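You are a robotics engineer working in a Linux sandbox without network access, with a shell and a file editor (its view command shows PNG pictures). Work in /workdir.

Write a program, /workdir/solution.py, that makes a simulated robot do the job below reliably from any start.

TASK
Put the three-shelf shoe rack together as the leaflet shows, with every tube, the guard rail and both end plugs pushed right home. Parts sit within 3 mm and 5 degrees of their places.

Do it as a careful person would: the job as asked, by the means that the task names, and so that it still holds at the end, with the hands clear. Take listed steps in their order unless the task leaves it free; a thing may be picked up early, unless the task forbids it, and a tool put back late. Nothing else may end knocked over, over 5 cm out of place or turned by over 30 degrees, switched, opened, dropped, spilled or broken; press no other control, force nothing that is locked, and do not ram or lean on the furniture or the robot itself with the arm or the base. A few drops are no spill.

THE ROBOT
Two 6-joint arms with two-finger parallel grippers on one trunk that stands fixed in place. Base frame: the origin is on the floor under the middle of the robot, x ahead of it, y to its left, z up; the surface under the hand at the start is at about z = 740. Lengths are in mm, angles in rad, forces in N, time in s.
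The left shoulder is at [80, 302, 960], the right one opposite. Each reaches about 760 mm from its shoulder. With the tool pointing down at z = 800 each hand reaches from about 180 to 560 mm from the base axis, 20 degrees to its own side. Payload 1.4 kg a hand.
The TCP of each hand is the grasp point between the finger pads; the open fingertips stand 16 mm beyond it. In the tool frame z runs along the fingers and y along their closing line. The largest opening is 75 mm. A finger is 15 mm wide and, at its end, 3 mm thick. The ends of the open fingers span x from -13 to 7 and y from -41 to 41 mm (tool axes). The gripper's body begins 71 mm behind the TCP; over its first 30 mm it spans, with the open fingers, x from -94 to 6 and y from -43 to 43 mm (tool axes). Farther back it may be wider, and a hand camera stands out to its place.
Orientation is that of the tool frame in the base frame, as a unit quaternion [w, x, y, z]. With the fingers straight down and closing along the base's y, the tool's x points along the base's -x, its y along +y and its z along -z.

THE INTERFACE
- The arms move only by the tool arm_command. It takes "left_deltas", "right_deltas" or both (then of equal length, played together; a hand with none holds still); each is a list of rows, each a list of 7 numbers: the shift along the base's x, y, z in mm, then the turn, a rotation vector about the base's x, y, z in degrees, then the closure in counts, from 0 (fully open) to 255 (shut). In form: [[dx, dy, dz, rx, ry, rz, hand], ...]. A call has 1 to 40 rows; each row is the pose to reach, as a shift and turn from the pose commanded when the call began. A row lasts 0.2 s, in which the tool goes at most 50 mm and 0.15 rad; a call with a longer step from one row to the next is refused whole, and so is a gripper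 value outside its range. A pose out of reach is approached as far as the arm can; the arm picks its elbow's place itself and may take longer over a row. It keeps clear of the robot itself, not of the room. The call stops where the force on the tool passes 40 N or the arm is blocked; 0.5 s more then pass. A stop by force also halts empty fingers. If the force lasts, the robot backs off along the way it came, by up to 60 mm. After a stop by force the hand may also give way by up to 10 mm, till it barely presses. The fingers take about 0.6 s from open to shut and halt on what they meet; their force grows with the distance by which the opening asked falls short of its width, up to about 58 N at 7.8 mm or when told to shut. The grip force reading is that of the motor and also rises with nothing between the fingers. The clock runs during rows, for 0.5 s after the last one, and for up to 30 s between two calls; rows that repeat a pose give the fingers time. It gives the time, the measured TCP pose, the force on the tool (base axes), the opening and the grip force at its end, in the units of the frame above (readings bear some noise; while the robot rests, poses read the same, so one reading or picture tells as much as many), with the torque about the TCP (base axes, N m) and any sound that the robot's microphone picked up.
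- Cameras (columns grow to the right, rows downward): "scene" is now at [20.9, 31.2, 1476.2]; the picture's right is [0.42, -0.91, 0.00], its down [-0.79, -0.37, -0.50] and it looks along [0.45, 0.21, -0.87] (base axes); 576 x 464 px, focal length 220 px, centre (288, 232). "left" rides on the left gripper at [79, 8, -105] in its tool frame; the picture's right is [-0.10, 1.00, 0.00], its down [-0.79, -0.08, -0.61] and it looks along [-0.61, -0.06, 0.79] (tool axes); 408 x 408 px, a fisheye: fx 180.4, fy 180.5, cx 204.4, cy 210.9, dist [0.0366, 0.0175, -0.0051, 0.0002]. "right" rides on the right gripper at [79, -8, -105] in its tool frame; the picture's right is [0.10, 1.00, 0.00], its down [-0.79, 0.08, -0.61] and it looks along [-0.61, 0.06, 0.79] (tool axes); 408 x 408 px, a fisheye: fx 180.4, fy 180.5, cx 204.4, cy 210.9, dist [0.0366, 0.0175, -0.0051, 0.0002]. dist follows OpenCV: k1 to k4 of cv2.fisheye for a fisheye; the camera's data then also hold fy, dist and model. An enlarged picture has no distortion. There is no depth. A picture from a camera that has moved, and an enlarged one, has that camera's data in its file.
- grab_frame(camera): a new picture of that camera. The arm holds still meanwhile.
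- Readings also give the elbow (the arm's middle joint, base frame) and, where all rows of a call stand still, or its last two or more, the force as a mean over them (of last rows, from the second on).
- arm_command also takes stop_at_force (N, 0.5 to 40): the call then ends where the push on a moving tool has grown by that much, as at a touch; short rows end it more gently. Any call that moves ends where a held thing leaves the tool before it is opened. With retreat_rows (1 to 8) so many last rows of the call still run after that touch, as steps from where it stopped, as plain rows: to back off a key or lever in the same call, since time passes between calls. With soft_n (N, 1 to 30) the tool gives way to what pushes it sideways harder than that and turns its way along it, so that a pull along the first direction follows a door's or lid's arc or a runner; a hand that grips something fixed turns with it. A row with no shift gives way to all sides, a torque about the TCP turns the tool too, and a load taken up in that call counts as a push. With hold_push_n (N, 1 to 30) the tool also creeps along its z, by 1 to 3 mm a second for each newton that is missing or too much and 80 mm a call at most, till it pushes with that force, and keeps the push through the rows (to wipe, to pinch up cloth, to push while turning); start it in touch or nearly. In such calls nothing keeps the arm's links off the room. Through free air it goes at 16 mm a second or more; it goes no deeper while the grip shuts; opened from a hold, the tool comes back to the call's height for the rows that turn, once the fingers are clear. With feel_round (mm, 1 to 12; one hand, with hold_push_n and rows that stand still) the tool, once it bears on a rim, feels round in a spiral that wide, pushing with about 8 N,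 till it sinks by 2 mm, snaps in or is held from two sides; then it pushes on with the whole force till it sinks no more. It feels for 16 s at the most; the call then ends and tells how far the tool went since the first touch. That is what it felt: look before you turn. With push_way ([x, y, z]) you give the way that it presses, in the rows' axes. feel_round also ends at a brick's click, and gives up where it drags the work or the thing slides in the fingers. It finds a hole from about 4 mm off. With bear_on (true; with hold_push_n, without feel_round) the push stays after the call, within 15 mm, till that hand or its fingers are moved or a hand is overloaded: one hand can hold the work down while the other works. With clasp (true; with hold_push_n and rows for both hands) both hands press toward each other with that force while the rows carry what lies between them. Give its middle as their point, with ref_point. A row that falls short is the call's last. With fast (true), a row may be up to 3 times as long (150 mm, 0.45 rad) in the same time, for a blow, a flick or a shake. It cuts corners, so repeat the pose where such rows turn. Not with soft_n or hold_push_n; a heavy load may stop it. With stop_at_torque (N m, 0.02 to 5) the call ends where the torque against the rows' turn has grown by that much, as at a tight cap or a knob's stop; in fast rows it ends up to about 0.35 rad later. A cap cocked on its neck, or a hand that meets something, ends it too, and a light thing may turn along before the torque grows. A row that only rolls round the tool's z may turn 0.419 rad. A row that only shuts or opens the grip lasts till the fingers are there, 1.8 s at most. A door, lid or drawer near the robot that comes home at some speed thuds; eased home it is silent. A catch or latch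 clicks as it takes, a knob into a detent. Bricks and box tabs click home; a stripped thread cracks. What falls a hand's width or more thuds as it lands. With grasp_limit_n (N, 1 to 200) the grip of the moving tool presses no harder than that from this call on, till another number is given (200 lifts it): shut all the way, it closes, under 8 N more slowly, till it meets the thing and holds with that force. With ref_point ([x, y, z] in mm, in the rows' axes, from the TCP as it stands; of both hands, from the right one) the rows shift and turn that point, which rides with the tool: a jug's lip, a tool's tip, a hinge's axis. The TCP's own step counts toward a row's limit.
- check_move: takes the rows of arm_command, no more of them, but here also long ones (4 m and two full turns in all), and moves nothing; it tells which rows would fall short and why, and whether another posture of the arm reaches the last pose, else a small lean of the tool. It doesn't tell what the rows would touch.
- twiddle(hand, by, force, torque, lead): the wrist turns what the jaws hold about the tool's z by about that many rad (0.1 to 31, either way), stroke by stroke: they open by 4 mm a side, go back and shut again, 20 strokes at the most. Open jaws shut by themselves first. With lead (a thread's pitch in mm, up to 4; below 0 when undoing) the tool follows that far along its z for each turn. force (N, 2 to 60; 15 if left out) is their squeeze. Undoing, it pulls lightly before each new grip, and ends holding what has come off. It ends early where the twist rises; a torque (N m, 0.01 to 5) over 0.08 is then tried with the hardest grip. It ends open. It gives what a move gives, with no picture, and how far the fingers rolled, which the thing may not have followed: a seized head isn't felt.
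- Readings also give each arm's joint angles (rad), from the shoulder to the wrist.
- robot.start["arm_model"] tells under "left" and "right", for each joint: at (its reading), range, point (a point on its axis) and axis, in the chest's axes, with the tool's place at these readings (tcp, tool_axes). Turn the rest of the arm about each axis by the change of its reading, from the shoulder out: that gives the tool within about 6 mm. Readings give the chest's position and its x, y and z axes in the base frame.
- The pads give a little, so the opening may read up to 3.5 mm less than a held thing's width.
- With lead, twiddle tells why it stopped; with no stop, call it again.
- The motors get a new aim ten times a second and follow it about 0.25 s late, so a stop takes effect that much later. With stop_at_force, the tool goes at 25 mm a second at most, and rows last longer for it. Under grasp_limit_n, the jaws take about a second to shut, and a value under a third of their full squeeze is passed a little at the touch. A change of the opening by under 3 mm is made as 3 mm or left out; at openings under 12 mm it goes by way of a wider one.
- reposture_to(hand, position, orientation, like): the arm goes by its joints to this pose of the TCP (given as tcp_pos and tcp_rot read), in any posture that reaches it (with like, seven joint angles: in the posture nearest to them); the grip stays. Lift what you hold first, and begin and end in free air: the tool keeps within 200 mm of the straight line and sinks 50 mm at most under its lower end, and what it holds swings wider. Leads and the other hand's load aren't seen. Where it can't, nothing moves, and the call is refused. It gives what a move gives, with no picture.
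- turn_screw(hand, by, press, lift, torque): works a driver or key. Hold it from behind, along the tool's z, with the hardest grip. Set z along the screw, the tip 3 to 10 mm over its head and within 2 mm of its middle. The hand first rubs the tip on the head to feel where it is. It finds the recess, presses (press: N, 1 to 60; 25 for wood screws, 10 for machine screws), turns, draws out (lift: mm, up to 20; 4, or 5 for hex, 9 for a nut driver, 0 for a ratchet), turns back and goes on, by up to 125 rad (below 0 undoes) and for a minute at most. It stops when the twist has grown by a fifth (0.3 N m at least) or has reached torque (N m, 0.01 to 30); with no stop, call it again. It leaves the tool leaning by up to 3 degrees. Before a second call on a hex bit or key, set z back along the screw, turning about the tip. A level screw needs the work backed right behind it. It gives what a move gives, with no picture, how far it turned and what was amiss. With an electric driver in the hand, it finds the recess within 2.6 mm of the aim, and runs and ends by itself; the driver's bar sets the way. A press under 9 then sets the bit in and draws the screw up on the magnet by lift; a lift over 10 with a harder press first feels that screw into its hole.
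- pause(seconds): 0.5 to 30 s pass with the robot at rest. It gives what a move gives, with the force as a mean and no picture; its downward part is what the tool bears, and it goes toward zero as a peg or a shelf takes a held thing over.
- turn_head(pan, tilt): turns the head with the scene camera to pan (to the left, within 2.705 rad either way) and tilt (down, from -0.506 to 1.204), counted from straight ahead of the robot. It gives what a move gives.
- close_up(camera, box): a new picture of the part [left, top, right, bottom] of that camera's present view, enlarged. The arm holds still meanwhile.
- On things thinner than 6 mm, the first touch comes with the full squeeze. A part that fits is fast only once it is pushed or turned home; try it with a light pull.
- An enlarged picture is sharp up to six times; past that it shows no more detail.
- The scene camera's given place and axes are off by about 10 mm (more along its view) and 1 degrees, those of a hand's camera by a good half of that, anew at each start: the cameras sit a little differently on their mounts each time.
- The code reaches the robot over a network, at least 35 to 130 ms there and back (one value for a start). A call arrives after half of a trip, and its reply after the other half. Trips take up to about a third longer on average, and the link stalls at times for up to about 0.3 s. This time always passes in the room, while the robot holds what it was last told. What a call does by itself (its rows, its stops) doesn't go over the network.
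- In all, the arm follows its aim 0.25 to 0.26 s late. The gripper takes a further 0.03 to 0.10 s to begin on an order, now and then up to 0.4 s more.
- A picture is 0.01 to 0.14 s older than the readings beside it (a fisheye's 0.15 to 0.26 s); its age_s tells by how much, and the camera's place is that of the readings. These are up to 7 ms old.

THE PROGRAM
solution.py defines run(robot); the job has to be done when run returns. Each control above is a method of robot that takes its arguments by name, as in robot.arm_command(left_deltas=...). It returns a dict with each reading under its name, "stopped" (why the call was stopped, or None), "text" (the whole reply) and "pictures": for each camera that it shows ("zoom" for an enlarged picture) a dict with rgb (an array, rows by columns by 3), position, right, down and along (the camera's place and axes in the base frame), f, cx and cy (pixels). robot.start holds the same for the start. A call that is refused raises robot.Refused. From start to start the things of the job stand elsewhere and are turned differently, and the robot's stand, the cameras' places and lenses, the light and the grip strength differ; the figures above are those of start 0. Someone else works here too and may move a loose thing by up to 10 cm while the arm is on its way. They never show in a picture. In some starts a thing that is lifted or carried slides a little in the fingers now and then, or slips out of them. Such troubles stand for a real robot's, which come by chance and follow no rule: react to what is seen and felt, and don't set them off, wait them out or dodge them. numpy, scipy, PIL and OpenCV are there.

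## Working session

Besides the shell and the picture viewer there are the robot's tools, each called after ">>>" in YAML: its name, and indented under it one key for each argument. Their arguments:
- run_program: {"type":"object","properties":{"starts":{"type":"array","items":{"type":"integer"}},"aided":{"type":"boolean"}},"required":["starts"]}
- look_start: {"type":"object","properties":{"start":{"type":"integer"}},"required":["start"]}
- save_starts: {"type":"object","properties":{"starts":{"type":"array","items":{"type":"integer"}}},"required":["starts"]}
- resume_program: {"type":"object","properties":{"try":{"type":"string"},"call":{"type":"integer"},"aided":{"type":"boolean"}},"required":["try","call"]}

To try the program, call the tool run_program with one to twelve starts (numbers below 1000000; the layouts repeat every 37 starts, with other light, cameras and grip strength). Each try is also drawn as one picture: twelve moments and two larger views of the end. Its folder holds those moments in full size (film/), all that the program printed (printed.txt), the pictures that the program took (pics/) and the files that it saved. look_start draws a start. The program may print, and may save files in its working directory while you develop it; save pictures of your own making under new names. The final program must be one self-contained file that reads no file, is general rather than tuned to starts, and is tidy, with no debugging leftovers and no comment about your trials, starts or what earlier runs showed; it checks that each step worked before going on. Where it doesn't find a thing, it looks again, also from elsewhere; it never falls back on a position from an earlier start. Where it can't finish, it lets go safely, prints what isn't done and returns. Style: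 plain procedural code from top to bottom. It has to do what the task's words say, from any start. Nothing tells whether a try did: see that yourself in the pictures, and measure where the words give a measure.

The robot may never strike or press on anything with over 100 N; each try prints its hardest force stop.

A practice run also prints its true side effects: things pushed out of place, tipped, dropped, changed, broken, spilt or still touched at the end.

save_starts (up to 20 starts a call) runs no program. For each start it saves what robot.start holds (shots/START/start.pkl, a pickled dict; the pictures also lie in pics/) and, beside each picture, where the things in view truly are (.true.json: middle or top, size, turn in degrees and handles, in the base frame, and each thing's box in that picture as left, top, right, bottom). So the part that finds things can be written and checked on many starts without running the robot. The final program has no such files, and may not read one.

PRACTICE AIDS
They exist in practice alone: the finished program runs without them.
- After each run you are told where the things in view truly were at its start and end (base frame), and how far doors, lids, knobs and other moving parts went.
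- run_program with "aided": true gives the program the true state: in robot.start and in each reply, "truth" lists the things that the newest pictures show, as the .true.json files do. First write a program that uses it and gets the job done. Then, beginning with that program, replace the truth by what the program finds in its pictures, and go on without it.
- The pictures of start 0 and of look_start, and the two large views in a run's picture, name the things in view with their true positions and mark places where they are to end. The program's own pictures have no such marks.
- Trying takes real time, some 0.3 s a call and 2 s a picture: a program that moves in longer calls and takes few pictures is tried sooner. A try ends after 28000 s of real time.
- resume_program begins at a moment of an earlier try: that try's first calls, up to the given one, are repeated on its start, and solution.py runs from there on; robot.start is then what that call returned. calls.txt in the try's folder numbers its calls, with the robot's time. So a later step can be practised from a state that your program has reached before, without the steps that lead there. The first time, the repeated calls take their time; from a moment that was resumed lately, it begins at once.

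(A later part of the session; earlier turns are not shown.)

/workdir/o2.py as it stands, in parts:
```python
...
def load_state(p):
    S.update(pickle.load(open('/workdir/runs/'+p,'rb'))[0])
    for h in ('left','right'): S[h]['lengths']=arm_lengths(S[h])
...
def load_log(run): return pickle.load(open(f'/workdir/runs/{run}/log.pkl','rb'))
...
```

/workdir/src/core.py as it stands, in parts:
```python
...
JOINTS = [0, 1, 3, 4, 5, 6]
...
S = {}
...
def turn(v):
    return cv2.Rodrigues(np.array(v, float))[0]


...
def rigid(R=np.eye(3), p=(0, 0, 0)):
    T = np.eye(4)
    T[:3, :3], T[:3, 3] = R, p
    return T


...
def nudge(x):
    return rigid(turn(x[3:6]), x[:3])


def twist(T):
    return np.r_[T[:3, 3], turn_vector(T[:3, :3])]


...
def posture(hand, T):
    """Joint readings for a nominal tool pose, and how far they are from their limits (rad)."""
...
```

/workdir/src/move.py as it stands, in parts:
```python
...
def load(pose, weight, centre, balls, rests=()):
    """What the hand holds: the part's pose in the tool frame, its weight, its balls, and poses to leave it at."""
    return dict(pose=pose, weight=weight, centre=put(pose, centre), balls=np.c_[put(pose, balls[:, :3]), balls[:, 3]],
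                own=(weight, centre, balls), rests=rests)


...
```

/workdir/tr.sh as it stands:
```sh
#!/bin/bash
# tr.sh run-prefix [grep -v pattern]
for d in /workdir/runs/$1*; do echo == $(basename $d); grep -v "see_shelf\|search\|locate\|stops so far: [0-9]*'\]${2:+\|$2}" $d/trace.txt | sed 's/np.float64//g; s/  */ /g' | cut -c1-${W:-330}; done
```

```bash
cd /workdir; W=240 ./tr.sh 041_start53 | sed -n '/CHECK lower_tubes/,/^\[235/p'; cat tmp/v1.py; grep -n "" runs/041_start53/calls.txt | sed -n '200,212p'; python3 - <<'E'
exec(open('/workdir/o2.py').read())
L=load_log('041_start53')
for e in L:
    if 203<=e['n']<=209 and 'r' in e: print(e['n'],e['name'],e['r']['left_tcp_pos'],e['r']['left_contact_force'],e['r']['left_torque'],e['r']['stopped'],np.array(e['rows']['left_deltas']), e['r']['left_joint angles'])
E
```

```text
[171 252s] CHECK lower_tubes at call 171 real 253
[172 252s] post scene mouth 0.98 s0|scene sides 2.1 s2 turn [0.1 0.01 0. ] moved [-0.38 -0.08 -0. ] sd [0.4 0.2 0. ]
[173 252s] post scene mouth 1.00 s0|scene sides 2.0 s0 turn [-0.03 -0. -0. ] moved [-0.1 -0.04 -0. ] sd [0.4 0.2 0. ]
[173 252s] plan panel 2 65.00 -6.00 [-114.73 0.07 -11.64] 0.84
[174 252s] standing scene mouth 0.86 s0|scene mouth 0.73 s0|scene sides 2.2 s4 turn [-0.38 -0.04 0.16] moved [-0.3 0.36 0.12] sd [0.4 0.3 0.5]
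[177 258s] there left sides 2.3 s0|left end 2.4 s0 turn [ 0.24 -0.09 -0. ] moved [ 1.3 -0.23 -0.52] sd [1.5 0.3 1.1]
[185 273s] panel sight 0.91 [0.97 2.23 0. ]|left sides 2.1 s1|left end 3.6 s0|scene sides 1.8 s4|scene end 3.7 s0 turn [ 0.21 0.09 -0.05] moved [ 0.81 -0.49 2.26] sd [1.1 0.2 1.6] moved [ 0.81 -0.68 1.92] sd [1.1 4.1 3.2]
[185 273s] TRUE held panel [ 0.75 2.33 -1.39] tilt 0 believed 0.27
[190 281s] panel above [-0.86 -0.22 -0.52] [ 0.63 0.2 11.8 ]
[191 283s] panel down 6 [-0.29 -1.3 -5.57] [-0.62 -2.04 1.02]
[192 286s] panel down 25 [ 0.53 -0.95 -23.95] [ 0.29 -2.12 -23.33]
[193 289s] panel seated [ 1.18 0.01 1.71 1.18 -0.47 1.51]
[198 298s] blue 0.43
[198 298s] wall scene sides 2.3 s1|scene end 3.0 s0 turn [-0.07 -0.04 0.24] moved [ 0.27 -0.74 1.58] sd [0.9 0.6 1.7]
[199 298s] post scene mouth 1.00 s0|scene sides 1.3 s15 turn [ 0.15 0.18 -0. ] moved [ 0.18 -0.91 -0. ] sd [0.3 0.3 0. ]
[200 298s] post scene mouth 1.00 s0|scene sides 1.3 s6 turn [-0.12 -0.09 -0. ] moved [-0.48 0.5 -0. ] sd [0.4 0.3 0. ]
[200 298s] plan panel 2 50.00 0.00 [-114.1 0. -13. ] 0.95
[201 298s] standing scene mouth 0.54 s16|scene mouth 0.46 s- NO|scene sides 2.7 s14 turn [-0.61 -0.01 2.27] moved [ 4.85 -4.5 -0.02] sd [0.4 1.4 0.5]
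[204 304s] there left sides 2.0 s6|left end 2.8 s0 turn [ 0.48 -0.57 0. ] moved [3.87 3.03 0.35] sd [1.9 0.3 0.8]
[207 309s] grip failed 26.00 [15.2 0.94 23.3 ]
[209 312s] MISHAP the fingers do not get hold of a part
[217 318s] post scene mouth 1.00 s0|scene sides 1.3 s18 turn [ 0.16 0.18 -0. ] moved [ 0.24 -0.97 -0. ] sd [0.3 0.3 0. ]
[218 318s] post scene mouth 1.00 s0|scene sides 1.3 s6 turn [-0.13 -0.1 -0. ] moved [-0.47 0.51 -0. ] sd [0.4 0.3 0. ]
[219 318s] post scene mouth 0.96 s1|scene sides 1.4 s2 turn [0.13 0.01 0. ] moved [ 0.01 -1.15 -0. ] sd [0.4 0.2 0. ]
[220 318s] post scene mouth 1.00 s0|scene sides 1.3 s6 turn [0.24 0.02 0. ] moved [0.33 0.06 0. ] sd [0.4 0.2 0. ]
[224 318s] tubes [1.3 1.29 1.28 1.18 0.98 0.91]
[224 318s] panels [2.47 1.97 1.95 0.38 0.26]
[225 318s] post scene mouth 1.00 s0|scene sides 1.3 s17 turn [ 0.16 0.19 -0. ] moved [ 0.24 -0.97 -0. ] sd [0.3 0.3 0. ]
[226 318s] post scene mouth 1.00 s0|scene sides 1.3 s5 turn [-0.13 -0.1 -0. ] moved [-0.48 0.5 -0. ] sd [0.4 0.3 0. ]
[226 318s] plan panel 2 50.00 0.00 [-114.1 0. -13. ] 0.95
[227 318s] standing scene mouth 0.90 s0|scene mouth 0.79 s1|scene sides 3.0 s4064 NO turn [ 0.05 0.03 -0.15] moved [ 0.47 -0.18 -0.12] sd [0.4 0.3 0.5]
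[230 328s] there left sides 2.0 s3|left end 2.8 s0 turn [0.38 0.21 0. ] moved [-3.43 0.06 -1.2 ] sd [1.8 0.3 0.8]
[232 331s] grip failed 26.00 [18.91 1.63 22.72]
[234 334s] MISHAP the fingers do not get hold of a part
[242 341s] post scene mouth 1.00 s0|scene sides 1.3 s14 turn [ 0.14 0.16 -0. ] moved [ 0.17 -0.85 -0. ] sd [0.3 0.3 0. ]
[243 341s] post scene mouth 1.00 s0|scene sides 1.3 s8 turn [-0.11 -0.09 -0. ] moved [-0.48 0.48 -0. ] sd [0.4 0.3 0. ]
[244 341s] post scene mouth 0.96 s1|scene sides 1.4 s2 turn [0.12 0.01 0. ] moved [ 0. -1.16 -0. ] sd [0.4 0.2 0. ]
[245 341s] post scene mouth 1.00 s0|scene sides 1.3 s6 turn [0.23 0.02 0. ] moved [0.35 0.04 0. ] sd [0.4 0.2 0. ]
[249 341s] tubes [1.29 1.29 1.27 1.19 0.98 0.92]
[249 341s] panels [2.46 2.01 1.97 0.43]
[250 341s] post scene mouth 1.00 s0|scene sides 1.3 s13 turn [ 0.13 0.15 -0. ] moved [ 0.04 -0.83 -0. ] sd [0.3 0.3 0. ]
[251 341s] post scene mouth 1.00 s0|scene sides 1.3 s7 turn [-0.12 -0.09 -0. ] moved [-0.47 0.5 -0. ] sd [0.4 0.3 0. ]
[251 341s] plan panel 1 55.00 0.00 [-114.1 0. -13. ] 0.93
[252 341s] standing scene mouth 0.90 s0|scene mouth 0.78 s1|scene sides 2.6 s1 turn [ 0.23 0.04 -0.12] moved [ 0.59 -0.15 -0.14] sd [0.4 0.3 0.5]
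[255 351s] there left sides 2.0 s0|left end 3.0 s0 turn [-0.13 -0.03 0. ] moved [-1.24 0.2 -0.7 ] sd [1.7 0.2 0.9]
[256 353s] grip failed 26.00 [16.38 1.3 22.27]
[258 356s] MISHAP the fingers do not get hold of a part
[266 363s] post scene mouth 1.00 s0|scene sides 1.3 s18 turn [ 0.16 0.19 -0. ] moved [ 0.24 -0.96 -0. ] sd [0.3 0.3 0. ]
[267 363s] post scene mouth 1.00 s0|scene sides 1.3 s5 turn [-0.13 -0.1 -0. ] moved [-0.46 0.5 -0. ] sd [0.4 0.3 0. ]
[268 363s] post scene mouth 0.96 s1|scene sides 1.4 s2 turn [0.13 0.01 0. ] moved [ 0.01 -1.16 -0. ] sd [0.4 0.2 0. ]
[269 363s] post scene mouth 1.00 s0|scene sides 1.3 s6 turn [0.22 0.02 0. ] moved [0.36 0.05 0. ] sd [0.4 0.2 0. ]
[273 363s] tubes [1.29 1.28 1.27 1.19 0.97 0.91]
[273 363s] panels [2.53 1.93 1.93 0.39]
[274 363s] post scene mouth 1.00 s0|scene sides 1.3 s10 turn [ 0.11 0.13 -0. ] moved [ 0.09 -0.79 -0. ] sd [0.3 0.3 0. ]
[275 363s] post scene mouth 1.00 s0|scene sides 1.3 s7 turn [-0.11 -0.09 -0. ] moved [-0.46 0.49 -0. ] sd [0.4 0.3 0. ]
[275 363s] plan panel 1 55.00 0.00 [-114.1 0. -13. ] 0.93
[276 363s] standing scene mouth 0.89 s0|scene mouth 0.79 s1|scene sides 2.6 s1 turn [ 0.21 0.04 -0.07] moved [ 0.6 -0.23 -0.15] sd [0.4 0.3 0.5]
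[279 373s] there left sides 2.0 s0|left end 3.0 s0 turn [-0.12 -0.08 0. ] moved [-0.77 0.09 -0.59] sd [1.7 0.2 0.9]
[283 379s] grip failed 26.00 [18.31 1.75 22.37]
[285 381s] MISHAP the fingers do not get hold of a part
[293 388s] post scene mouth 1.00 s0|scene sides 1.3 s13 turn [ 0.14 0.17 -0. ] moved [ 0.19 -0.86 -0. ] sd [0.3 0.3 0. ]
[294 388s] post scene mouth 1.00 s0|scene sides 1.3 s6 turn [-0.12 -0.09 -0. ] moved [-0.47 0.48 -0. ] sd [0.4 0.3 0. ]
[295 388s] post scene mouth 0.95 s0|scene sides 1.4 s3 turn [-0.07 -0.01 -0. ] moved [-0.24 -0.88 -0. ] sd [0.4 0.2 0. ]
[296 388s] post scene mouth 1.00 s0|scene sides 1.3 s6 turn [0.23 0.02 0. ] moved [0.34 0.05 0. ] sd [0.4 0.2 0. ]
[300 388s] tubes [1.3 1.29 1.26 1.22 0.97 0.92]
[300 388s] panels [2.54 2.04 1.93 0.38]
[301 388s] post scene mouth 1.00 s0|scene sides 1.3 s15 turn [ 0.15 0.17 -0. ] moved [ 0.2 -0.9 -0. ] sd [0.3 0.3 0. ]
[302 388s] post scene mouth 1.00 s0|scene sides 1.3 s6 turn [-0.13 -0.1 -0. ] moved [-0.49 0.53 -0. ] sd [0.4 0.3 0. ]
[302 388s] plan panel 1 60.00 0.00 [-114.1 0. -13. ] 0.92
[303 388s] standing scene mouth 0.89 s0|scene mouth 0.75 s2|scene sides 2.6 s3 turn [-0.2 0.04 -0.05] moved [ 0.15 0.82 -0.11] sd [0.4 0.3 0.5]
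[305 398s] missed by left [0.96 2.27 3.76] [ 0.35 -0.57 0.23]
[306 398s] there left sides 2.1 s2|left end 2.7 s0 turn [-0.23 -0.58 0. ] moved [-0.39 0.57 -0.47] sd [1.7 0.3 1.1]
[308 402s] grip failed 26.00 [18.45 1.02 22.21]
[310 404s] MISHAP the fingers do not get hold of a part
[318 411s] post scene mouth 1.00 s0|scene sides 1.3 s16 turn [ 0.15 0.18 -0. ] moved [ 0.21 -0.93 -0. ] sd [0.3 0.3 0. ]
[319 411s] post scene mouth 1.00 s0|scene sides 1.3 s6 turn [-0.13 -0.1 -0. ] moved [-0.49 0.5 -0. ] sd [0.4 0.3 0. ]
[320 411s] post scene mouth 0.96 s0|scene sides 1.4 s1 turn [0.07 0. 0. ] moved [-0.25 -1.12 -0. ] sd [0.4 0.2 0. ]
[321 411s] post scene mouth 1.00 s0|scene sides 1.3 s6 turn [0.21 0.02 0. ] moved [0.36 0.03 0. ] sd [0.4 0.2 0. ]
[325 411s] tubes [1.3 1.29 1.27 1.22 0.98 0.91]
[325 411s] panels [2.47 1.96 1.93 0.37]
[326 411s] post scene mouth 1.00 s0|scene sides 1.3 s10 turn [ 0.13 0.15 -0. ] moved [ 0.04 -0.83 -0. ] sd [0.3 0.3 0. ]
[327 411s] post scene mouth 1.00 s0|scene sides 1.3 s6 turn [-0.13 -0.1 -0. ] moved [-0.48 0.49 -0. ] sd [0.4 0.3 0. ]
[327 411s] plan panel 1 60.00 0.00 [-114.1 0. -13. ] 0.92
[328 411s] standing scene mouth 0.89 s0|scene mouth 0.75 s0|scene sides 2.7 s0 turn [0.02 0.01 0.05] moved [-0.04 0.16 -0.04] sd [0.4 0.3 0.5]
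[331 421s] there left sides 2.1 s1|left end 2.7 s0 turn [-0.32 -0.55 0. ] moved [-0.04 0.59 -1.27] sd [1.7 0.2 1.1]
[333 424s] grip failed 26.00 [18. 1.17 22.61]
[335 427s] MISHAP the fingers do not get hold of a part
exec(open('/workdir/o2.py').read())
run=sys.argv[1]; ns=[int(a) for a in sys.argv[4:]]; cols=int(sys.argv[2]); size=int(sys.argv[3])
ims=[]
for p in pics(run):
    if p['n'] in ns:
        s=size/max(p['rgb'].shape[:2]); im=cv2.resize(p['rgb'],None,fx=s,fy=s,interpolation=cv2.INTER_AREA)
        cv2.putText(im,str(p['n']),(3,14),0,0.5,(0,255,0),1); ims.append(im)
tile(ims,cols)
200:200 299.2 s close_up
201:201 299.4 s close_up
202:202 300.4 s arm_command
203:203 303.9 s arm_command
204:204 304.0 s close_up
205:205 305.5 s arm_command
206:206 306.9 s arm_command
207:207 308.9 s arm_command
208:208 310.1 s arm_command
209:209 311.6 s arm_command
210:210 312.8 s arm_command
211:211 314.3 s arm_command
212:212 317.7 s arm_command
203 arm_command [273.2, 349.3, 897.8] [0.6, 1.1, 0.3] [0.0, 0.01, 0.0] None [ 161.78 -229.61 -174.87    1.12   -2.64   17.34  167.  ] [0.101, -0.127, 0.0, 2.32, 1.077, 2.236, 1.939]
205 arm_command [274.4, 348.3, 900.0] [-0.9, 0.2, -1.3] [-0.07, 0.04, -0.01] None [  4.43  -1.15   4.84   0.58  -0.87  -0.43 167.  ] [0.113, -0.127, 0.0, 2.314, 1.086, 2.25, 1.944]
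206 arm_command [276.0, 347.7, 901.1] [-2.1, 0.4, -0.2] [-0.05, 0.01, -0.03] None [  1.42  -0.59   0.57  -0.04   0.13   0.01 167.  ] [0.117, -0.126, 0.0, 2.307, 1.086, 2.25, 1.946]
207 arm_command [290.5, 348.8, 887.5] [-2.2, -6.1, 20.7] [0.03, -0.05, -0.09] None [ -0.99   0.28 -39.57  -0.49  -0.08   0.52 167.  ] [0.127, -0.098, 0.0, 2.353, 0.96, 2.281, 1.962]
208 arm_command [291.9, 348.6, 887.4] [-2.5, -5.0, 19.9] [-0.02, -0.05, -0.15] None [  0.   0.   0.   0.   0.   0. 167.] [0.127, -0.098, 0.0, 2.353, 0.953, 2.283, 1.962]
209 arm_command [275.3, 347.6, 902.7] [0.7, -0.2, -0.1] [0.04, -0.02, 0.02] None [ -0.25  -0.22  39.77  -0.06   0.19  -0.36 167.  ] [0.122, -0.119, 0.0, 2.297, 1.105, 2.253, 1.96]
```

View /workdir/runs/041_start53/film.png

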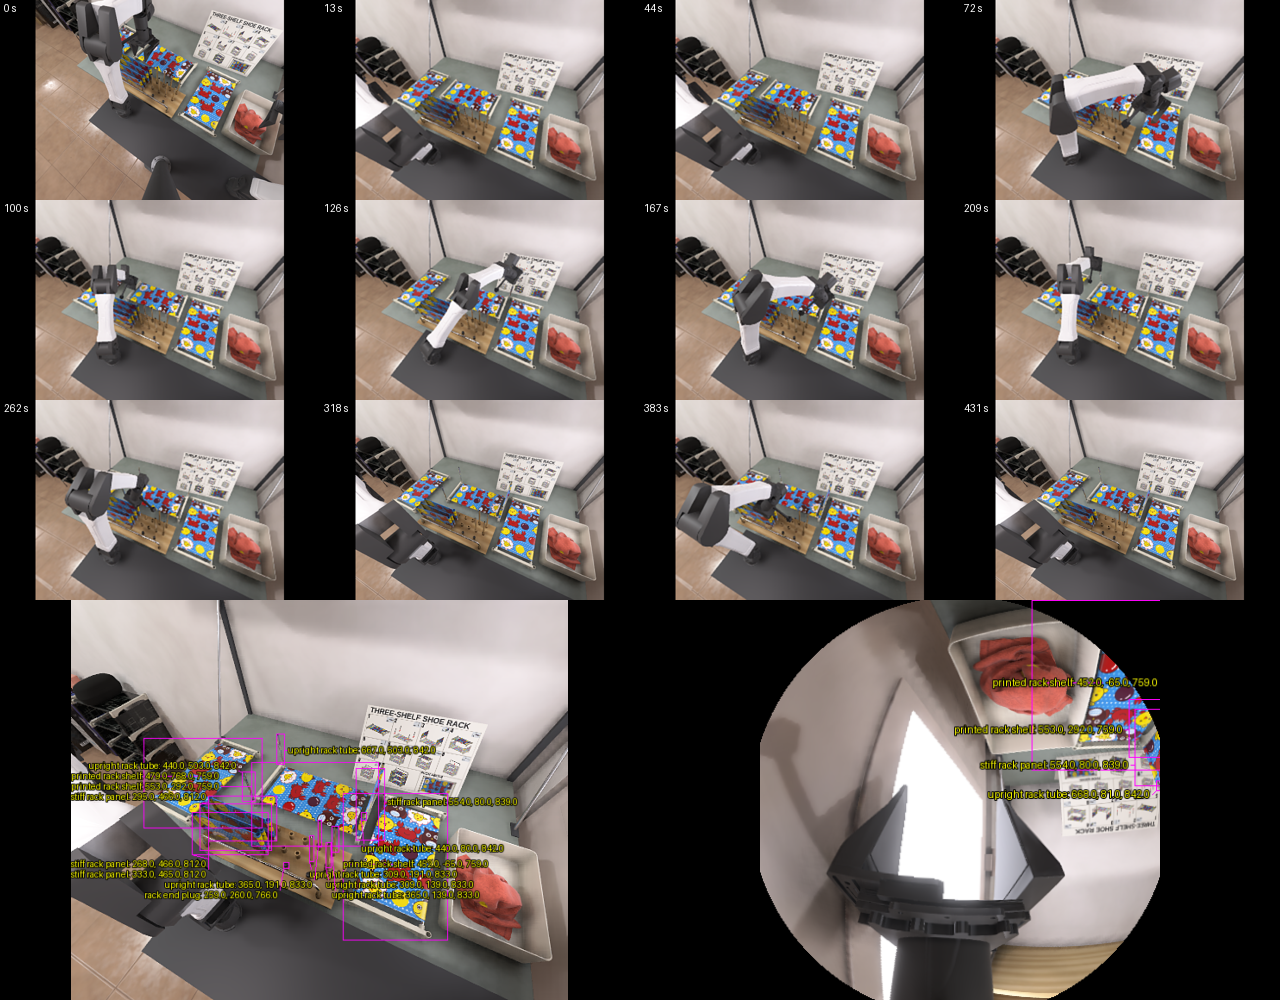

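```bash
cd /workdir; python3 - <<'E'
exec(open('/workdir/o2.py').read())
load_state('041_start53/end.pkl')
print(S['left']['range'])
import glob
for r in ['041_start53','041_start39','041_start49','041_start42','031_start16']:
    L=load_log(r)
    Q=np.array([e['r']['left_joint angles'] for e in L if 'r' in e])
    print(r,Q.min(0),Q.max(0))
L=load_log('041_start53')
for e in L:
    if 'r' in e and e['r']['left_joint angles'][3]>2.33: print(e['n'],e['r']['left_tcp_pos'],e['r']['left_contact_force'],e['r']['left_joint angles'], posture('left',nudge(np.zeros(6))@ (lambda c,s: rigid(turn(np.radians(s[3:6]))@c[:3,:3], c[:3,3]+s[:3]))(e['cmd0']['left'],np.array(e['rows']['left_deltas'])))[0])
print([twist(T) for T in S['panels']])
E
python3 tmp/v1.py 041_start53 3 400 201 204 227
```

```text
[[-2.58  3.02]
 [-1.54  2.06]
 [ 0.03  3.05]
 [-1.54  1.54]
 [ 0.03  3.11]
 [-2.06  2.06]]
041_start53 [-1.42 -0.77  0.    0.85  0.04  1.15 -1.02] [0.79 1.01 0.   2.87 1.34 2.29 2.04]
041_start39 [-1.46 -0.56  0.    0.61 -0.97  0.67 -1.56] [1.36 1.22 0.   2.91 1.44 2.68 2.02]
041_start49 [-1.41 -0.54  0.    0.67 -1.33  0.88 -1.06] [0.82 1.22 0.   2.91 1.43 2.74 1.95]
041_start42 [-1.4  -0.58  0.    0.71 -1.15  0.98 -1.59] [1.45 1.07 0.   2.94 1.49 2.86 1.93]
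031_start16 [-1.43 -0.73  0.    0.82  0.04  1.15 -1.05] [0.76 1.01 0.   2.85 1.44 2.23 1.45]
78 [311.1, 293.1, 953.5] [1.0, -0.1, 0.3] [-0.009, -0.764, 0.0, 2.634, 0.365, 1.532, 0.056] [-0.   -0.77  2.65  0.34  1.54  0.07]
80 [310.8, 292.9, 950.5] [0.0, 0.0, -0.1] [-0.007, -0.77, 0.0, 2.649, 0.349, 1.534, 0.058] [-0.   -0.77  2.65  0.35  1.54  0.06]
81 [309.6, 292.2, 893.4] [-0.5, 0.1, 0.3] [0.005, -0.702, 0.0, 2.866, 0.065, 1.548, 0.068] [-0.   -0.7   2.86  0.07  1.54  0.07]
82 [309.6, 292.5, 893.3] [0.0, 0.4, 1.1] [0.003, -0.702, 0.0, 2.866, 0.065, 1.55, 0.068] [-0.   -0.7   2.86  0.07  1.54  0.07]
83 [310.6, 292.1, 926.9] [0.6, -0.6, -0.7] [0.005, -0.757, 0.0, 2.742, 0.243, 1.552, 0.07] [ 0.   -0.76  2.73  0.25  1.55  0.07]
102 [365.0, 293.4, 890.4] [3.3, 1.0, 0.5] [-0.04, -0.119, 0.0, 2.354, 0.365, 1.405, -0.199] [-0.04 -0.11  2.36  0.36  1.41 -0.2 ]
103 [365.1, 293.2, 889.9] [-0.3, -0.5, -0.6] [-0.04, -0.115, 0.0, 2.353, 0.367, 1.405, -0.199] [-0.04 -0.11  2.35  0.36  1.41 -0.19]
104 [365.0, 291.8, 889.9] [-1.5, 0.4, -0.3] [-0.035, -0.115, 0.0, 2.353, 0.367, 1.407, -0.195] [-0.04 -0.11  2.34  0.37  1.41 -0.19]
105 [365.6, 292.7, 889.8] [-1.4, 0.4, 0.2] [-0.035, -0.115, 0.0, 2.353, 0.365, 1.41, -0.192] [-0.03 -0.11  2.35  0.37  1.41 -0.19]
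122 [308.8, 239.5, 951.4] [0.7, -1.3, 2.7] [0.204, -0.74, 0.0, 2.637, 0.335, 1.536, 0.068] [ 0.2  -0.74  2.65  0.32  1.54  0.07]
124 [309.1, 240.9, 950.3] [1.1, -1.0, 1.4] [0.199, -0.744, 0.0, 2.646, 0.326, 1.536, 0.068] [ 0.19 -0.74  2.64  0.33  1.53  0.06]
125 [309.0, 241.3, 894.3] [-0.3, 0.0, 1.1] [0.202, -0.665, 0.0, 2.852, 0.037, 1.546, 0.077] [ 0.2  -0.66  2.85  0.04  1.55  0.08]
126 [309.0, 241.1, 895.0] [1.5, -0.8, 1.1] [0.202, -0.67, 0.0, 2.852, 0.04, 1.546, 0.077] [ 0.21 -0.67  2.86  0.04  1.56  0.09]
127 [308.8, 240.5, 895.1] [1.1, -0.5, -1.1] [0.211, -0.67, 0.0, 2.852, 0.038, 1.559, 0.086] [ 0.21 -0.67  2.86  0.03  1.55  0.09]
128 [308.7, 240.1, 895.1] [0.7, 1.3, 0.8] [0.213, -0.67, 0.0, 2.852, 0.038, 1.559, 0.086] [ 0.21 -0.67  2.85  0.04  1.56  0.09]
129 [308.9, 239.5, 928.3] [0.7, 0.1, -0.7] [0.216, -0.735, 0.0, 2.737, 0.213, 1.56, 0.087] [ 0.21 -0.73  2.72  0.23  1.56  0.09]
207 [290.5, 348.8, 887.5] [-2.2, -6.1, 20.7] [0.127, -0.098, 0.0, 2.353, 0.96, 2.281, 1.962] [ 0.11 -0.05  2.41  0.91  2.24  1.95]
208 [291.9, 348.6, 887.4] [-2.5, -5.0, 19.9] [0.127, -0.098, 0.0, 2.353, 0.953, 2.283, 1.962] [ 0.11 -0.05  2.41  0.91  2.24  1.95]
232 [296.9, 354.6, 885.7] [-1.6, -4.7, 18.0] [0.103, -0.096, 0.0, 2.36, 0.897, 2.295, 1.871] [ 0.08 -0.05  2.41  0.88  2.25  1.86]
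233 [297.9, 354.5, 886.0] [-1.6, -5.0, 17.7] [0.103, -0.096, 0.0, 2.36, 0.894, 2.295, 1.871] [ 0.08 -0.05  2.41  0.88  2.25  1.86]
256 [296.3, 355.1, 885.7] [-2.6, -5.6, 19.2] [0.037, -0.127, 0.0, 2.358, 0.874, 2.203, 1.777] [ 0.02 -0.08  2.41  0.85  2.18  1.78]
257 [298.0, 354.6, 884.9] [-4.3, -5.1, 18.9] [0.037, -0.122, 0.0, 2.358, 0.866, 2.203, 1.777] [ 0.02 -0.08  2.41  0.85  2.18  1.78]
283 [298.9, 355.6, 886.1] [-1.7, -6.3, 20.8] [0.028, -0.131, 0.0, 2.36, 0.864, 2.194, 1.784] [ 0.02 -0.08  2.41  0.84  2.17  1.78]
284 [299.2, 355.5, 886.1] [-2.6, -6.3, 20.6] [0.028, -0.131, 0.0, 2.36, 0.862, 2.194, 1.784] [ 0.02 -0.08  2.41  0.84  2.17  1.78]
308 [299.4, 356.1, 886.5] [-2.6, -6.8, 18.7] [-0.038, -0.162, 0.0, 2.365, 0.829, 2.105, 1.686] [-0.05 -0.11  2.42  0.81  2.08  1.69]
309 [299.7, 356.1, 886.5] [-2.8, -5.9, 19.0] [-0.038, -0.162, 0.0, 2.365, 0.829, 2.105, 1.686] [-0.05 -0.11  2.42  0.81  2.08  1.69]
333 [299.8, 356.3, 887.1] [-2.6, -4.8, 20.9] [-0.042, -0.155, 0.0, 2.358, 0.84, 2.1, 1.695] [-0.05 -0.1   2.41  0.82  2.08  1.7 ]
334 [299.9, 356.2, 887.1] [-1.8, -4.8, 20.9] [-0.042, -0.155, 0.0, 2.358, 0.838, 2.1, 1.695] [-0.05 -0.1   2.41  0.82  2.08  1.7 ]
[array([290.43, 463.6 , 873.  ,   0.  ,   0.  ,   1.58]), array([262.82, 464.08, 873.  ,   0.  ,   0.  ,   1.66]), array([327.06, 464.34, 873.  ,   0.  ,   0.  ,   1.57])]
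```

View /workdir/tmp/a.png

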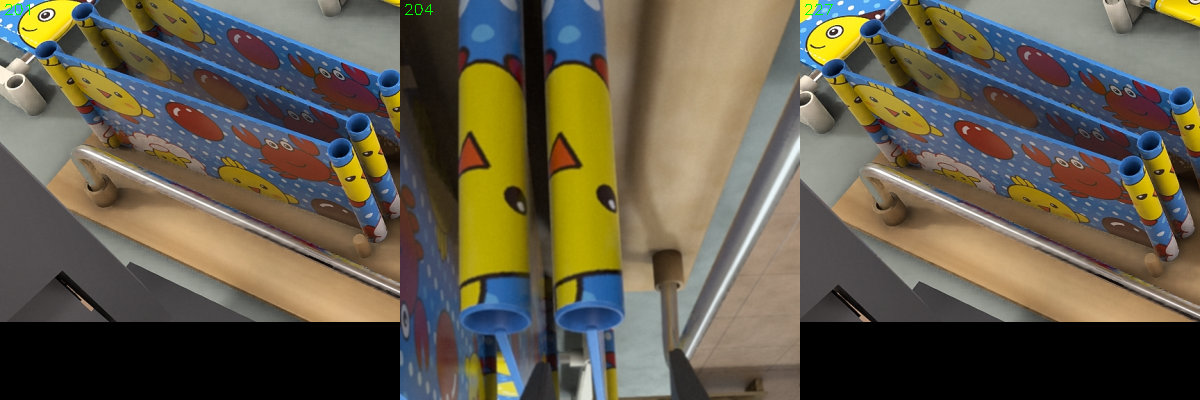

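```bash
cd /workdir; ls shots | tr '\n' ' '; python3 - <<'E'
import json,glob,os
for s in sorted(int(d) for d in os.listdir('shots')):
    things={}
    for f in glob.glob(f'shots/{s}/pics/*.true.json'):
        t=json.load(open(f)); t=t['things'] if isinstance(t,dict) else t
        for x in t: things[(x['name'],tuple(x.get('centre',x.get('middle',()))))]=x
    def g(n): return sorted((tuple(int(v) for v in k[1]),int(x['yaw']),x['tilt']) for k,x in things.items() if n in k[0])
    print(s,'P',' '.join(f'{c[0]},{c[1]},{c[2]}/{y}/{t}' for c,y,t in g('panel')),'| T tilt',[t for c,y,t in g('tube')],'| R',g('rail'),'| G',' '.join(f'{c[0]},{c[1]},{c[2]}' for c,y,t in g('plug')))
E
```

```text
0 1 10 11 12 13 14 15 16 17 18 19 2 3 4 5 6 7 8 9 0 P 309,465,812/-90/0 346,465,812/-90/0 383,465,812/-90/0 420,465,812/-90/0 | T tilt [2, 2, 2, 2, 2, 2, 2, 2] | R [] | G 309,260,766
1 P 309,465,812/-90/0 346,465,812/-90/0 383,465,812/-90/0 420,465,812/-90/0 | T tilt [2, 2, 2, 2, 2, 2, 2, 2] | R [] | G 309,260,766
2 P 309,465,812/-90/0 346,465,812/-90/0 383,465,812/-90/0 420,465,812/-90/0 | T tilt [2, 2, 2, 2, 2, 2, 2, 2] | R [] | G 309,260,766
3 P 309,465,812/-90/0 346,465,812/-90/0 383,465,812/-90/0 420,465,812/-90/0 | T tilt [2, 2, 2, 2, 2, 2, 2, 2] | R [] | G 309,260,766
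4 P 311,474,812/-89/0 348,474,812/-89/0 385,475,812/-89/0 422,475,812/-89/0 | T tilt [2, 2, 2, 2, 2, 2, 2, 2] | R [] | G 314,269,766
5 P 318,470,812/-92/0 355,468,812/-92/0 392,467,812/-92/0 429,466,812/-92/0 | T tilt [2, 2, 2, 2, 2, 2, 2, 2] | R [] | G 312,265,766
6 P 309,465,812/-90/0 346,465,812/-90/0 383,465,812/-90/0 420,465,812/-90/0 | T tilt [2, 2, 2, 2, 2, 2, 2, 2] | R [] | G 309,260,766
7 P 359,465,812/-90/0 396,465,812/-90/0 433,465,812/-90/0 470,465,812/-90/0 | T tilt [2, 2, 2, 2, 2, 2, 2, 2] | R [] | G 359,260,766
8 P 213,475,812/-91/0 250,476,812/-91/0 287,474,812/-91/0 324,474,812/-91/0 | T tilt [2, 2, 2, 2, 2, 2, 2, 2] | R [] | G 210,270,766
9 P 312,456,812/-90/0 349,455,812/-90/0 386,455,812/-90/0 423,455,812/-90/0 | T tilt [2, 2, 2, 2, 2, 2, 2, 2] | R [] | G 311,251,766
10 P 309,465,812/-90/0 346,465,812/-90/0 383,465,812/-90/0 420,465,812/-90/0 | T tilt [2, 2, 2, 2, 2, 2, 2, 2] | R [] | G 309,260,766
11 P 309,465,812/-90/0 346,465,812/-90/0 383,465,812/-90/0 420,465,812/-90/0 | T tilt [2, 2, 2, 2, 2, 2, 2, 2] | R [] | G 309,260,766
12 P 365,463,812/-91/0 402,462,812/-91/0 439,461,812/-91/0 476,461,812/-91/0 | T tilt [2, 2, 2, 2, 2, 2, 2, 2] | R [] | G 361,258,766
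13 P 309,465,812/-90/0 346,465,812/-90/0 383,465,812/-90/0 420,465,812/-90/0 | T tilt [2, 2, 2, 2, 2, 2, 2, 2] | R [] | G 309,260,766
14 P 318,474,812/-91/0 355,473,812/-91/0 392,473,812/-91/0 429,472,812/-91/0 | T tilt [2, 2, 2, 2, 2, 2, 2, 2] | R [] | G 313,269,766
15 P 309,465,812/-90/0 346,465,812/-90/0 383,465,812/-90/0 420,465,812/-90/0 | T tilt [2, 2, 2, 2, 2, 2, 2, 2] | R [] | G 309,260,766
16 P 261,465,813/-85/8 296,465,812/-90/0 333,465,812/-90/0 370,465,812/-90/0 | T tilt [2, 2, 2, 2, 2, 2, 2, 2] | R [] | G 259,260,766
17 P 309,465,812/-90/0 346,465,812/-90/0 383,465,812/-90/0 420,465,812/-90/0 | T tilt [2, 2, 2, 2, 2, 2, 2, 2] | R [] | G 309,260,766
18 P 309,465,812/-90/0 346,465,812/-90/0 383,465,812/-90/0 420,465,812/-90/0 | T tilt [2, 2, 2, 2, 2, 2, 2, 2] | R [] | G 309,260,766
19 P 314,455,812/-90/0 351,455,812/-90/0 388,455,812/-90/0 425,455,812/-90/0 | T tilt [2, 2, 2, 2, 2, 2, 2, 2] | R [] | G 315,250,766
```

```bash
cd /workdir; python3 - <<'E'
exec(open('/workdir/o2.py').read())
def show(run,a,b,h):
    load_state(run+'/end.pkl')
    for e in load_log(run):
        if a<=e['n']<=b and 'r' in e and h+'_deltas' in e['rows']:
            c=e['cmd0'][h]; s=np.array(e['rows'][h+'_deltas']); C=rigid(turn(np.radians(s[3:6]))@c[:3,:3], c[:3,3]+s[:3])
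            q=np.array(e['r'][h+'_joint angles'])[JOINTS]
            print(e['n'],e['r'][h+'_tcp_pos'],'cmd',C[:3,3],'F',e['r'][h+'_contact_force'],'dq',(posture(h,C)[0]-q)*1000,'miss',e.get('miss',np.zeros(3))[:3],'gap',e['r'][h+'_finger_gap'])
show('041_start49',403,412,'right');print()
show('041_start49',447,456,'right');print()
show('041_start39',423,431,'right');print()
show('041_start39',446,456,'right');print()
show('041_start42',388,400,'right')
E
python3 tmp/v1.py 041_start39 3 420 365 366 377
```

```text
404 [303.5, -413.5, 1058.3] cmd [ 303.68 -413.28 1058.1 ] F [0.6, -0.4, 0.3] dq [-1.89 -2.12  2.3  -1.79 -3.73 -3.81] miss [0. 0. 0.] gap 28.5
405 [327.8, 19.3, 812.0] cmd [328.25  21.13 809.37] F [0.7, 0.5, 0.5] dq [ -0.38  14.66 -14.05   4.38  -6.67  -8.85] miss [-1.25 -0.53  0.8 ] gap 28.5
407 [327.8, 18.9, 809.7] cmd [328.41  20.49 809.53] F [-1.2, -0.7, 0.5] dq [-0.4   3.45 -5.2  -0.12 -2.69 -2.31] miss [-0.72 -0.74 -1.73] gap 28.5
408 [328.4, 18.6, 809.9] cmd [328.11  19.36 809.11] F [-1.1, -1.6, -0.7] dq [ 1.22  7.   -9.92  7.22 -1.05 -3.93] miss [-0.25 -1.29 -1.17] gap 28.5
409 [329.7, 20.3, 811.9] cmd [328.75  18.76 809.15] F [-0.3, -0.8, -1.0] dq [-0.3   7.45 -0.88  1.42  0.62 -2.77] miss [0.46 0.69 0.99] gap 28.5
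410 [330.7, 20.2, 779.1] cmd [328.21  18.36 768.33] F [-1.5, -1.4, 3.5] dq [ -1.22  20.04  14.87 -24.99  -8.45  -4.89] miss [1.8  0.55 7.77] gap 28.2
411 [330.4, 20.3, 779.2] cmd [328.21  18.36 768.33] F [0.1, -1.2, 3.0] dq [ -1.22  20.04  14.87 -24.99  -8.45  -6.89] miss [0. 0. 0.] gap 28.5
412 [329.8, 18.5, 811.8] cmd [330.47  20.04 814.31] F [0.6, -1.0, -1.0] dq [-0.89 -5.14 -1.74 -2.77 -1.57  4.04] miss [ 0.12 -0.73  0.63] gap 28.5

451 [302.0, -415.7, 1059.0] cmd [ 300.46 -415.86 1058.38] F [0.4, -0.5, -0.5] dq [-2.02 -0.01  2.27  2.07  4.34  4.17] miss [0. 0. 0.] gap 28.5
452 [329.4, 21.4, 810.6] cmd [329.76  22.72 809.37] F [-0.9, -1.3, 0.7] dq [ 1.24  4.92 -1.41 -3.66 -3.23 -8.81] miss [-0.88  0.09 -0.55] gap 28.5
454 [332.1, 23.8, 776.6] cmd [327.13  22.14 768.32] F [0.1, 1.0, 1.9] dq [  2.53  15.75  10.58 -10.55  -7.     2.14] miss [2.78 1.49 5.33] gap 28.5
455 [332.0, 23.6, 776.5] cmd [327.13  22.14 768.32] F [0.0, -0.4, 2.4] dq [  2.53  14.75  10.58 -10.55  -7.     2.14] miss [0. 0. 0.] gap 28.5
456 [330.7, 21.9, 809.6] cmd [328.92  23.95 814.36] F [-0.3, -0.4, -1.8] dq [  3.92 -12.96   1.9    3.19  -1.55   9.53] miss [ 1.1   0.05 -1.67] gap 28.5

424 [296.3, -428.2, 1061.7] cmd [ 296.74 -427.56 1060.61] F [0.1, 0.8, 0.6] dq [ 0.88  1.87  2.39 -1.   -1.99  2.  ] miss [0. 0. 0.] gap 27.5
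425 [287.2, 18.9, 816.1] cmd [286.7   19.89 812.01] F [-0.1, -0.2, 1.0] dq [  1.93  16.64 -10.24   4.39  -2.68  -9.04] miss [-0.11  0.5   2.53] gap 27.5
427 [285.2, 16.7, 811.1] cmd [286.17  18.88 812.13] F [-1.4, -1.2, -0.2] dq [ 2.67  0.74 -4.98 -1.86  2.67 -0.01] miss [-1.18 -2.46 -2.59] gap 27.5
428 [286.7, 19.1, 813.1] cmd [285.9   18.41 811.45] F [-0.4, -1.3, -0.3] dq [ 2.79  5.7  -3.63  6.28  3.55  1.27] miss [ 0.48  0.36 -0.08] gap 27.5
429 [287.1, 20.2, 780.7] cmd [285.19  18.23 770.77] F [-1.0, -0.9, 3.9] dq [  2.94  20.21  14.08 -26.37  -0.13  -0.61] miss [1.11 0.7  7.25] gap 27.5
430 [287.1, 20.2, 780.6] cmd [285.19  18.23 770.77] F [-0.5, -1.8, 2.4] dq [  2.94  20.21  14.08 -26.37  -0.13  -0.61] miss [0. 0. 0.] gap 27.5
431 [287.2, 18.9, 813.0] cmd [287.24  20.1  816.12] F [0.5, 0.0, -1.1] dq [ 0.05 -9.53  3.34 -2.25 -5.54 -5.04] miss [ 0.62 -0.07 -0.33] gap 27.5

447 [296.3, -429.5, 1063.2] cmd [ 295.65 -430.45 1062.44] F [0.7, -0.7, 1.2] dq [-1.57  0.08  2.2   0.11  3.66 -1.91] miss [0. 0. 0.] gap 27.5
448 [287.1, 20.7, 813.2] cmd [287.24  20.35 812.  ] F [-2.7, -3.3, 0.2] dq [ 0.47 -2.17  8.25 -8.6  -0.03 -4.93] miss [-0.47  1.88 -0.44] gap 27.5
450 [287.9, 19.4, 814.3] cmd [285.94  21.3  815.  ] F [3.2, 5.2, -0.7] dq [ 6.54 -3.61  1.72 -4.1  -0.3   1.34] miss [ 1.1  -0.73  0.82] gap 27.5
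451 [288.0, 20.1, 777.3] cmd [286.2   18.36 770.78] F [1.0, -0.5, 1.8] dq [ -1.57  15.21   6.56 -11.16  -6.08  -3.5 ] miss [0.61 0.66 3.97] gap 27.5
452 [286.9, 19.3, 775.6] cmd [284.89  19.45 771.4 ] F [1.1, 0.2, 0.3] dq [ 1.96 12.15 -0.79 -2.76 -6.35  3.12] miss [ 0.26 -0.68  1.51] gap 27.5
453 [287.3, 19.1, 775.1] cmd [286.53  19.34 771.99] F [-0.8, -1.2, 2.8] dq [ -4.16  10.32  -4.93   2.63 -13.62  -5.97] miss [ 0.6  -0.63  1.21] gap 27.5
454 [287.1, 19.6, 774.8] cmd [287.14  18.71 773.2 ] F [-1.4, -2.1, 2.2] dq [-0.36  2.68  2.2  -2.9   4.1  -1.  ] miss [0. 0. 0.] gap 12.1
455 [287.6, 20.3, 776.1] cmd [296.51  24.04 785.47] F [0.6, 0.0, -2.5] dq [ -0.63 -19.4   -8.23  -6.08  23.76  -8.62] miss [ 0.67  0.33 -1.6 ] gap 12.1
456 [286.8, 19.9, 832.5] cmd [297.14  22.32 842.78] F [0.9, 0.0, -2.3] dq [  0.14 -23.54  -6.89 -11.41  37.73 -10.2 ] miss [-0.48  0.49 -2.51] gap 12.1

390 [310.8, -399.6, 1057.5] cmd [ 310.89 -399.27 1056.13] F [-0.5, 0.0, 1.0] dq [-1.41  1.47  2.71 -1.81 -6.23 -4.79] miss [0. 0. 0.] gap 28.5
391 [290.1, 5.1, 813.1] cmd [290.32   7.61 810.73] F [-0.7, -1.9, 0.3] dq [ 1.22 10.79 -4.75 -4.7  -7.25 -8.92] miss [-0.66 -0.93  0.99] gap 28.5
393 [290.8, 7.0, 813.2] cmd [289.58   7.72 810.88] F [2.2, 1.4, 0.2] dq [ 2.85 10.8  -7.43  5.24 -0.06  3.87] miss [0.48 0.61 0.8 ] gap 28.5
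394 [289.0, 6.5, 774.9] cmd [288.17   6.46 769.75] F [0.3, -1.4, 3.3] dq [  0.22  10.88   6.49 -16.16  -4.84  -1.4 ] miss [-0.94 -0.31  2.47] gap 28.5
395 [289.8, 6.4, 774.5] cmd [290.46   7.13 771.17] F [-1.4, -1.0, 1.7] dq [ -1.07   7.73   2.98 -13.64  -4.51  -5.19] miss [ 0.02 -0.38  1.67] gap 28.5
396 [290.4, 6.6, 774.1] cmd [291.15   6.68 771.11] F [-2.1, -1.4, 3.5] dq [-3.22  8.85 -2.55 -5.18 -4.58 -4.4 ] miss [-0.26  0.27  1.22] gap 28.5
397 [291.7, 7.1, 774.2] cmd [290.89   6.95 772.34] F [-1.9, -2.8, 2.5] dq [-1.04  5.5  -1.67  1.27 -3.99  0.07] miss [0. 0. 0.] gap 12.1
398 [293.1, 7.3, 775.2] cmd [300.66  10.43 784.38] F [-0.2, 0.0, -1.6] dq [ -0.54 -21.58  -6.28  -3.61  25.73  -3.71] miss [ 1.3   0.1  -1.99] gap 12.1
399 [291.8, 4.5, 831.9] cmd [301.49   8.77 841.43] F [-0.6, 0.2, -1.8] dq [ -1.15 -14.1  -17.83  -4.6   28.18  -7.02] miss [-0.54 -2.28 -2.01] gap 12.1
```

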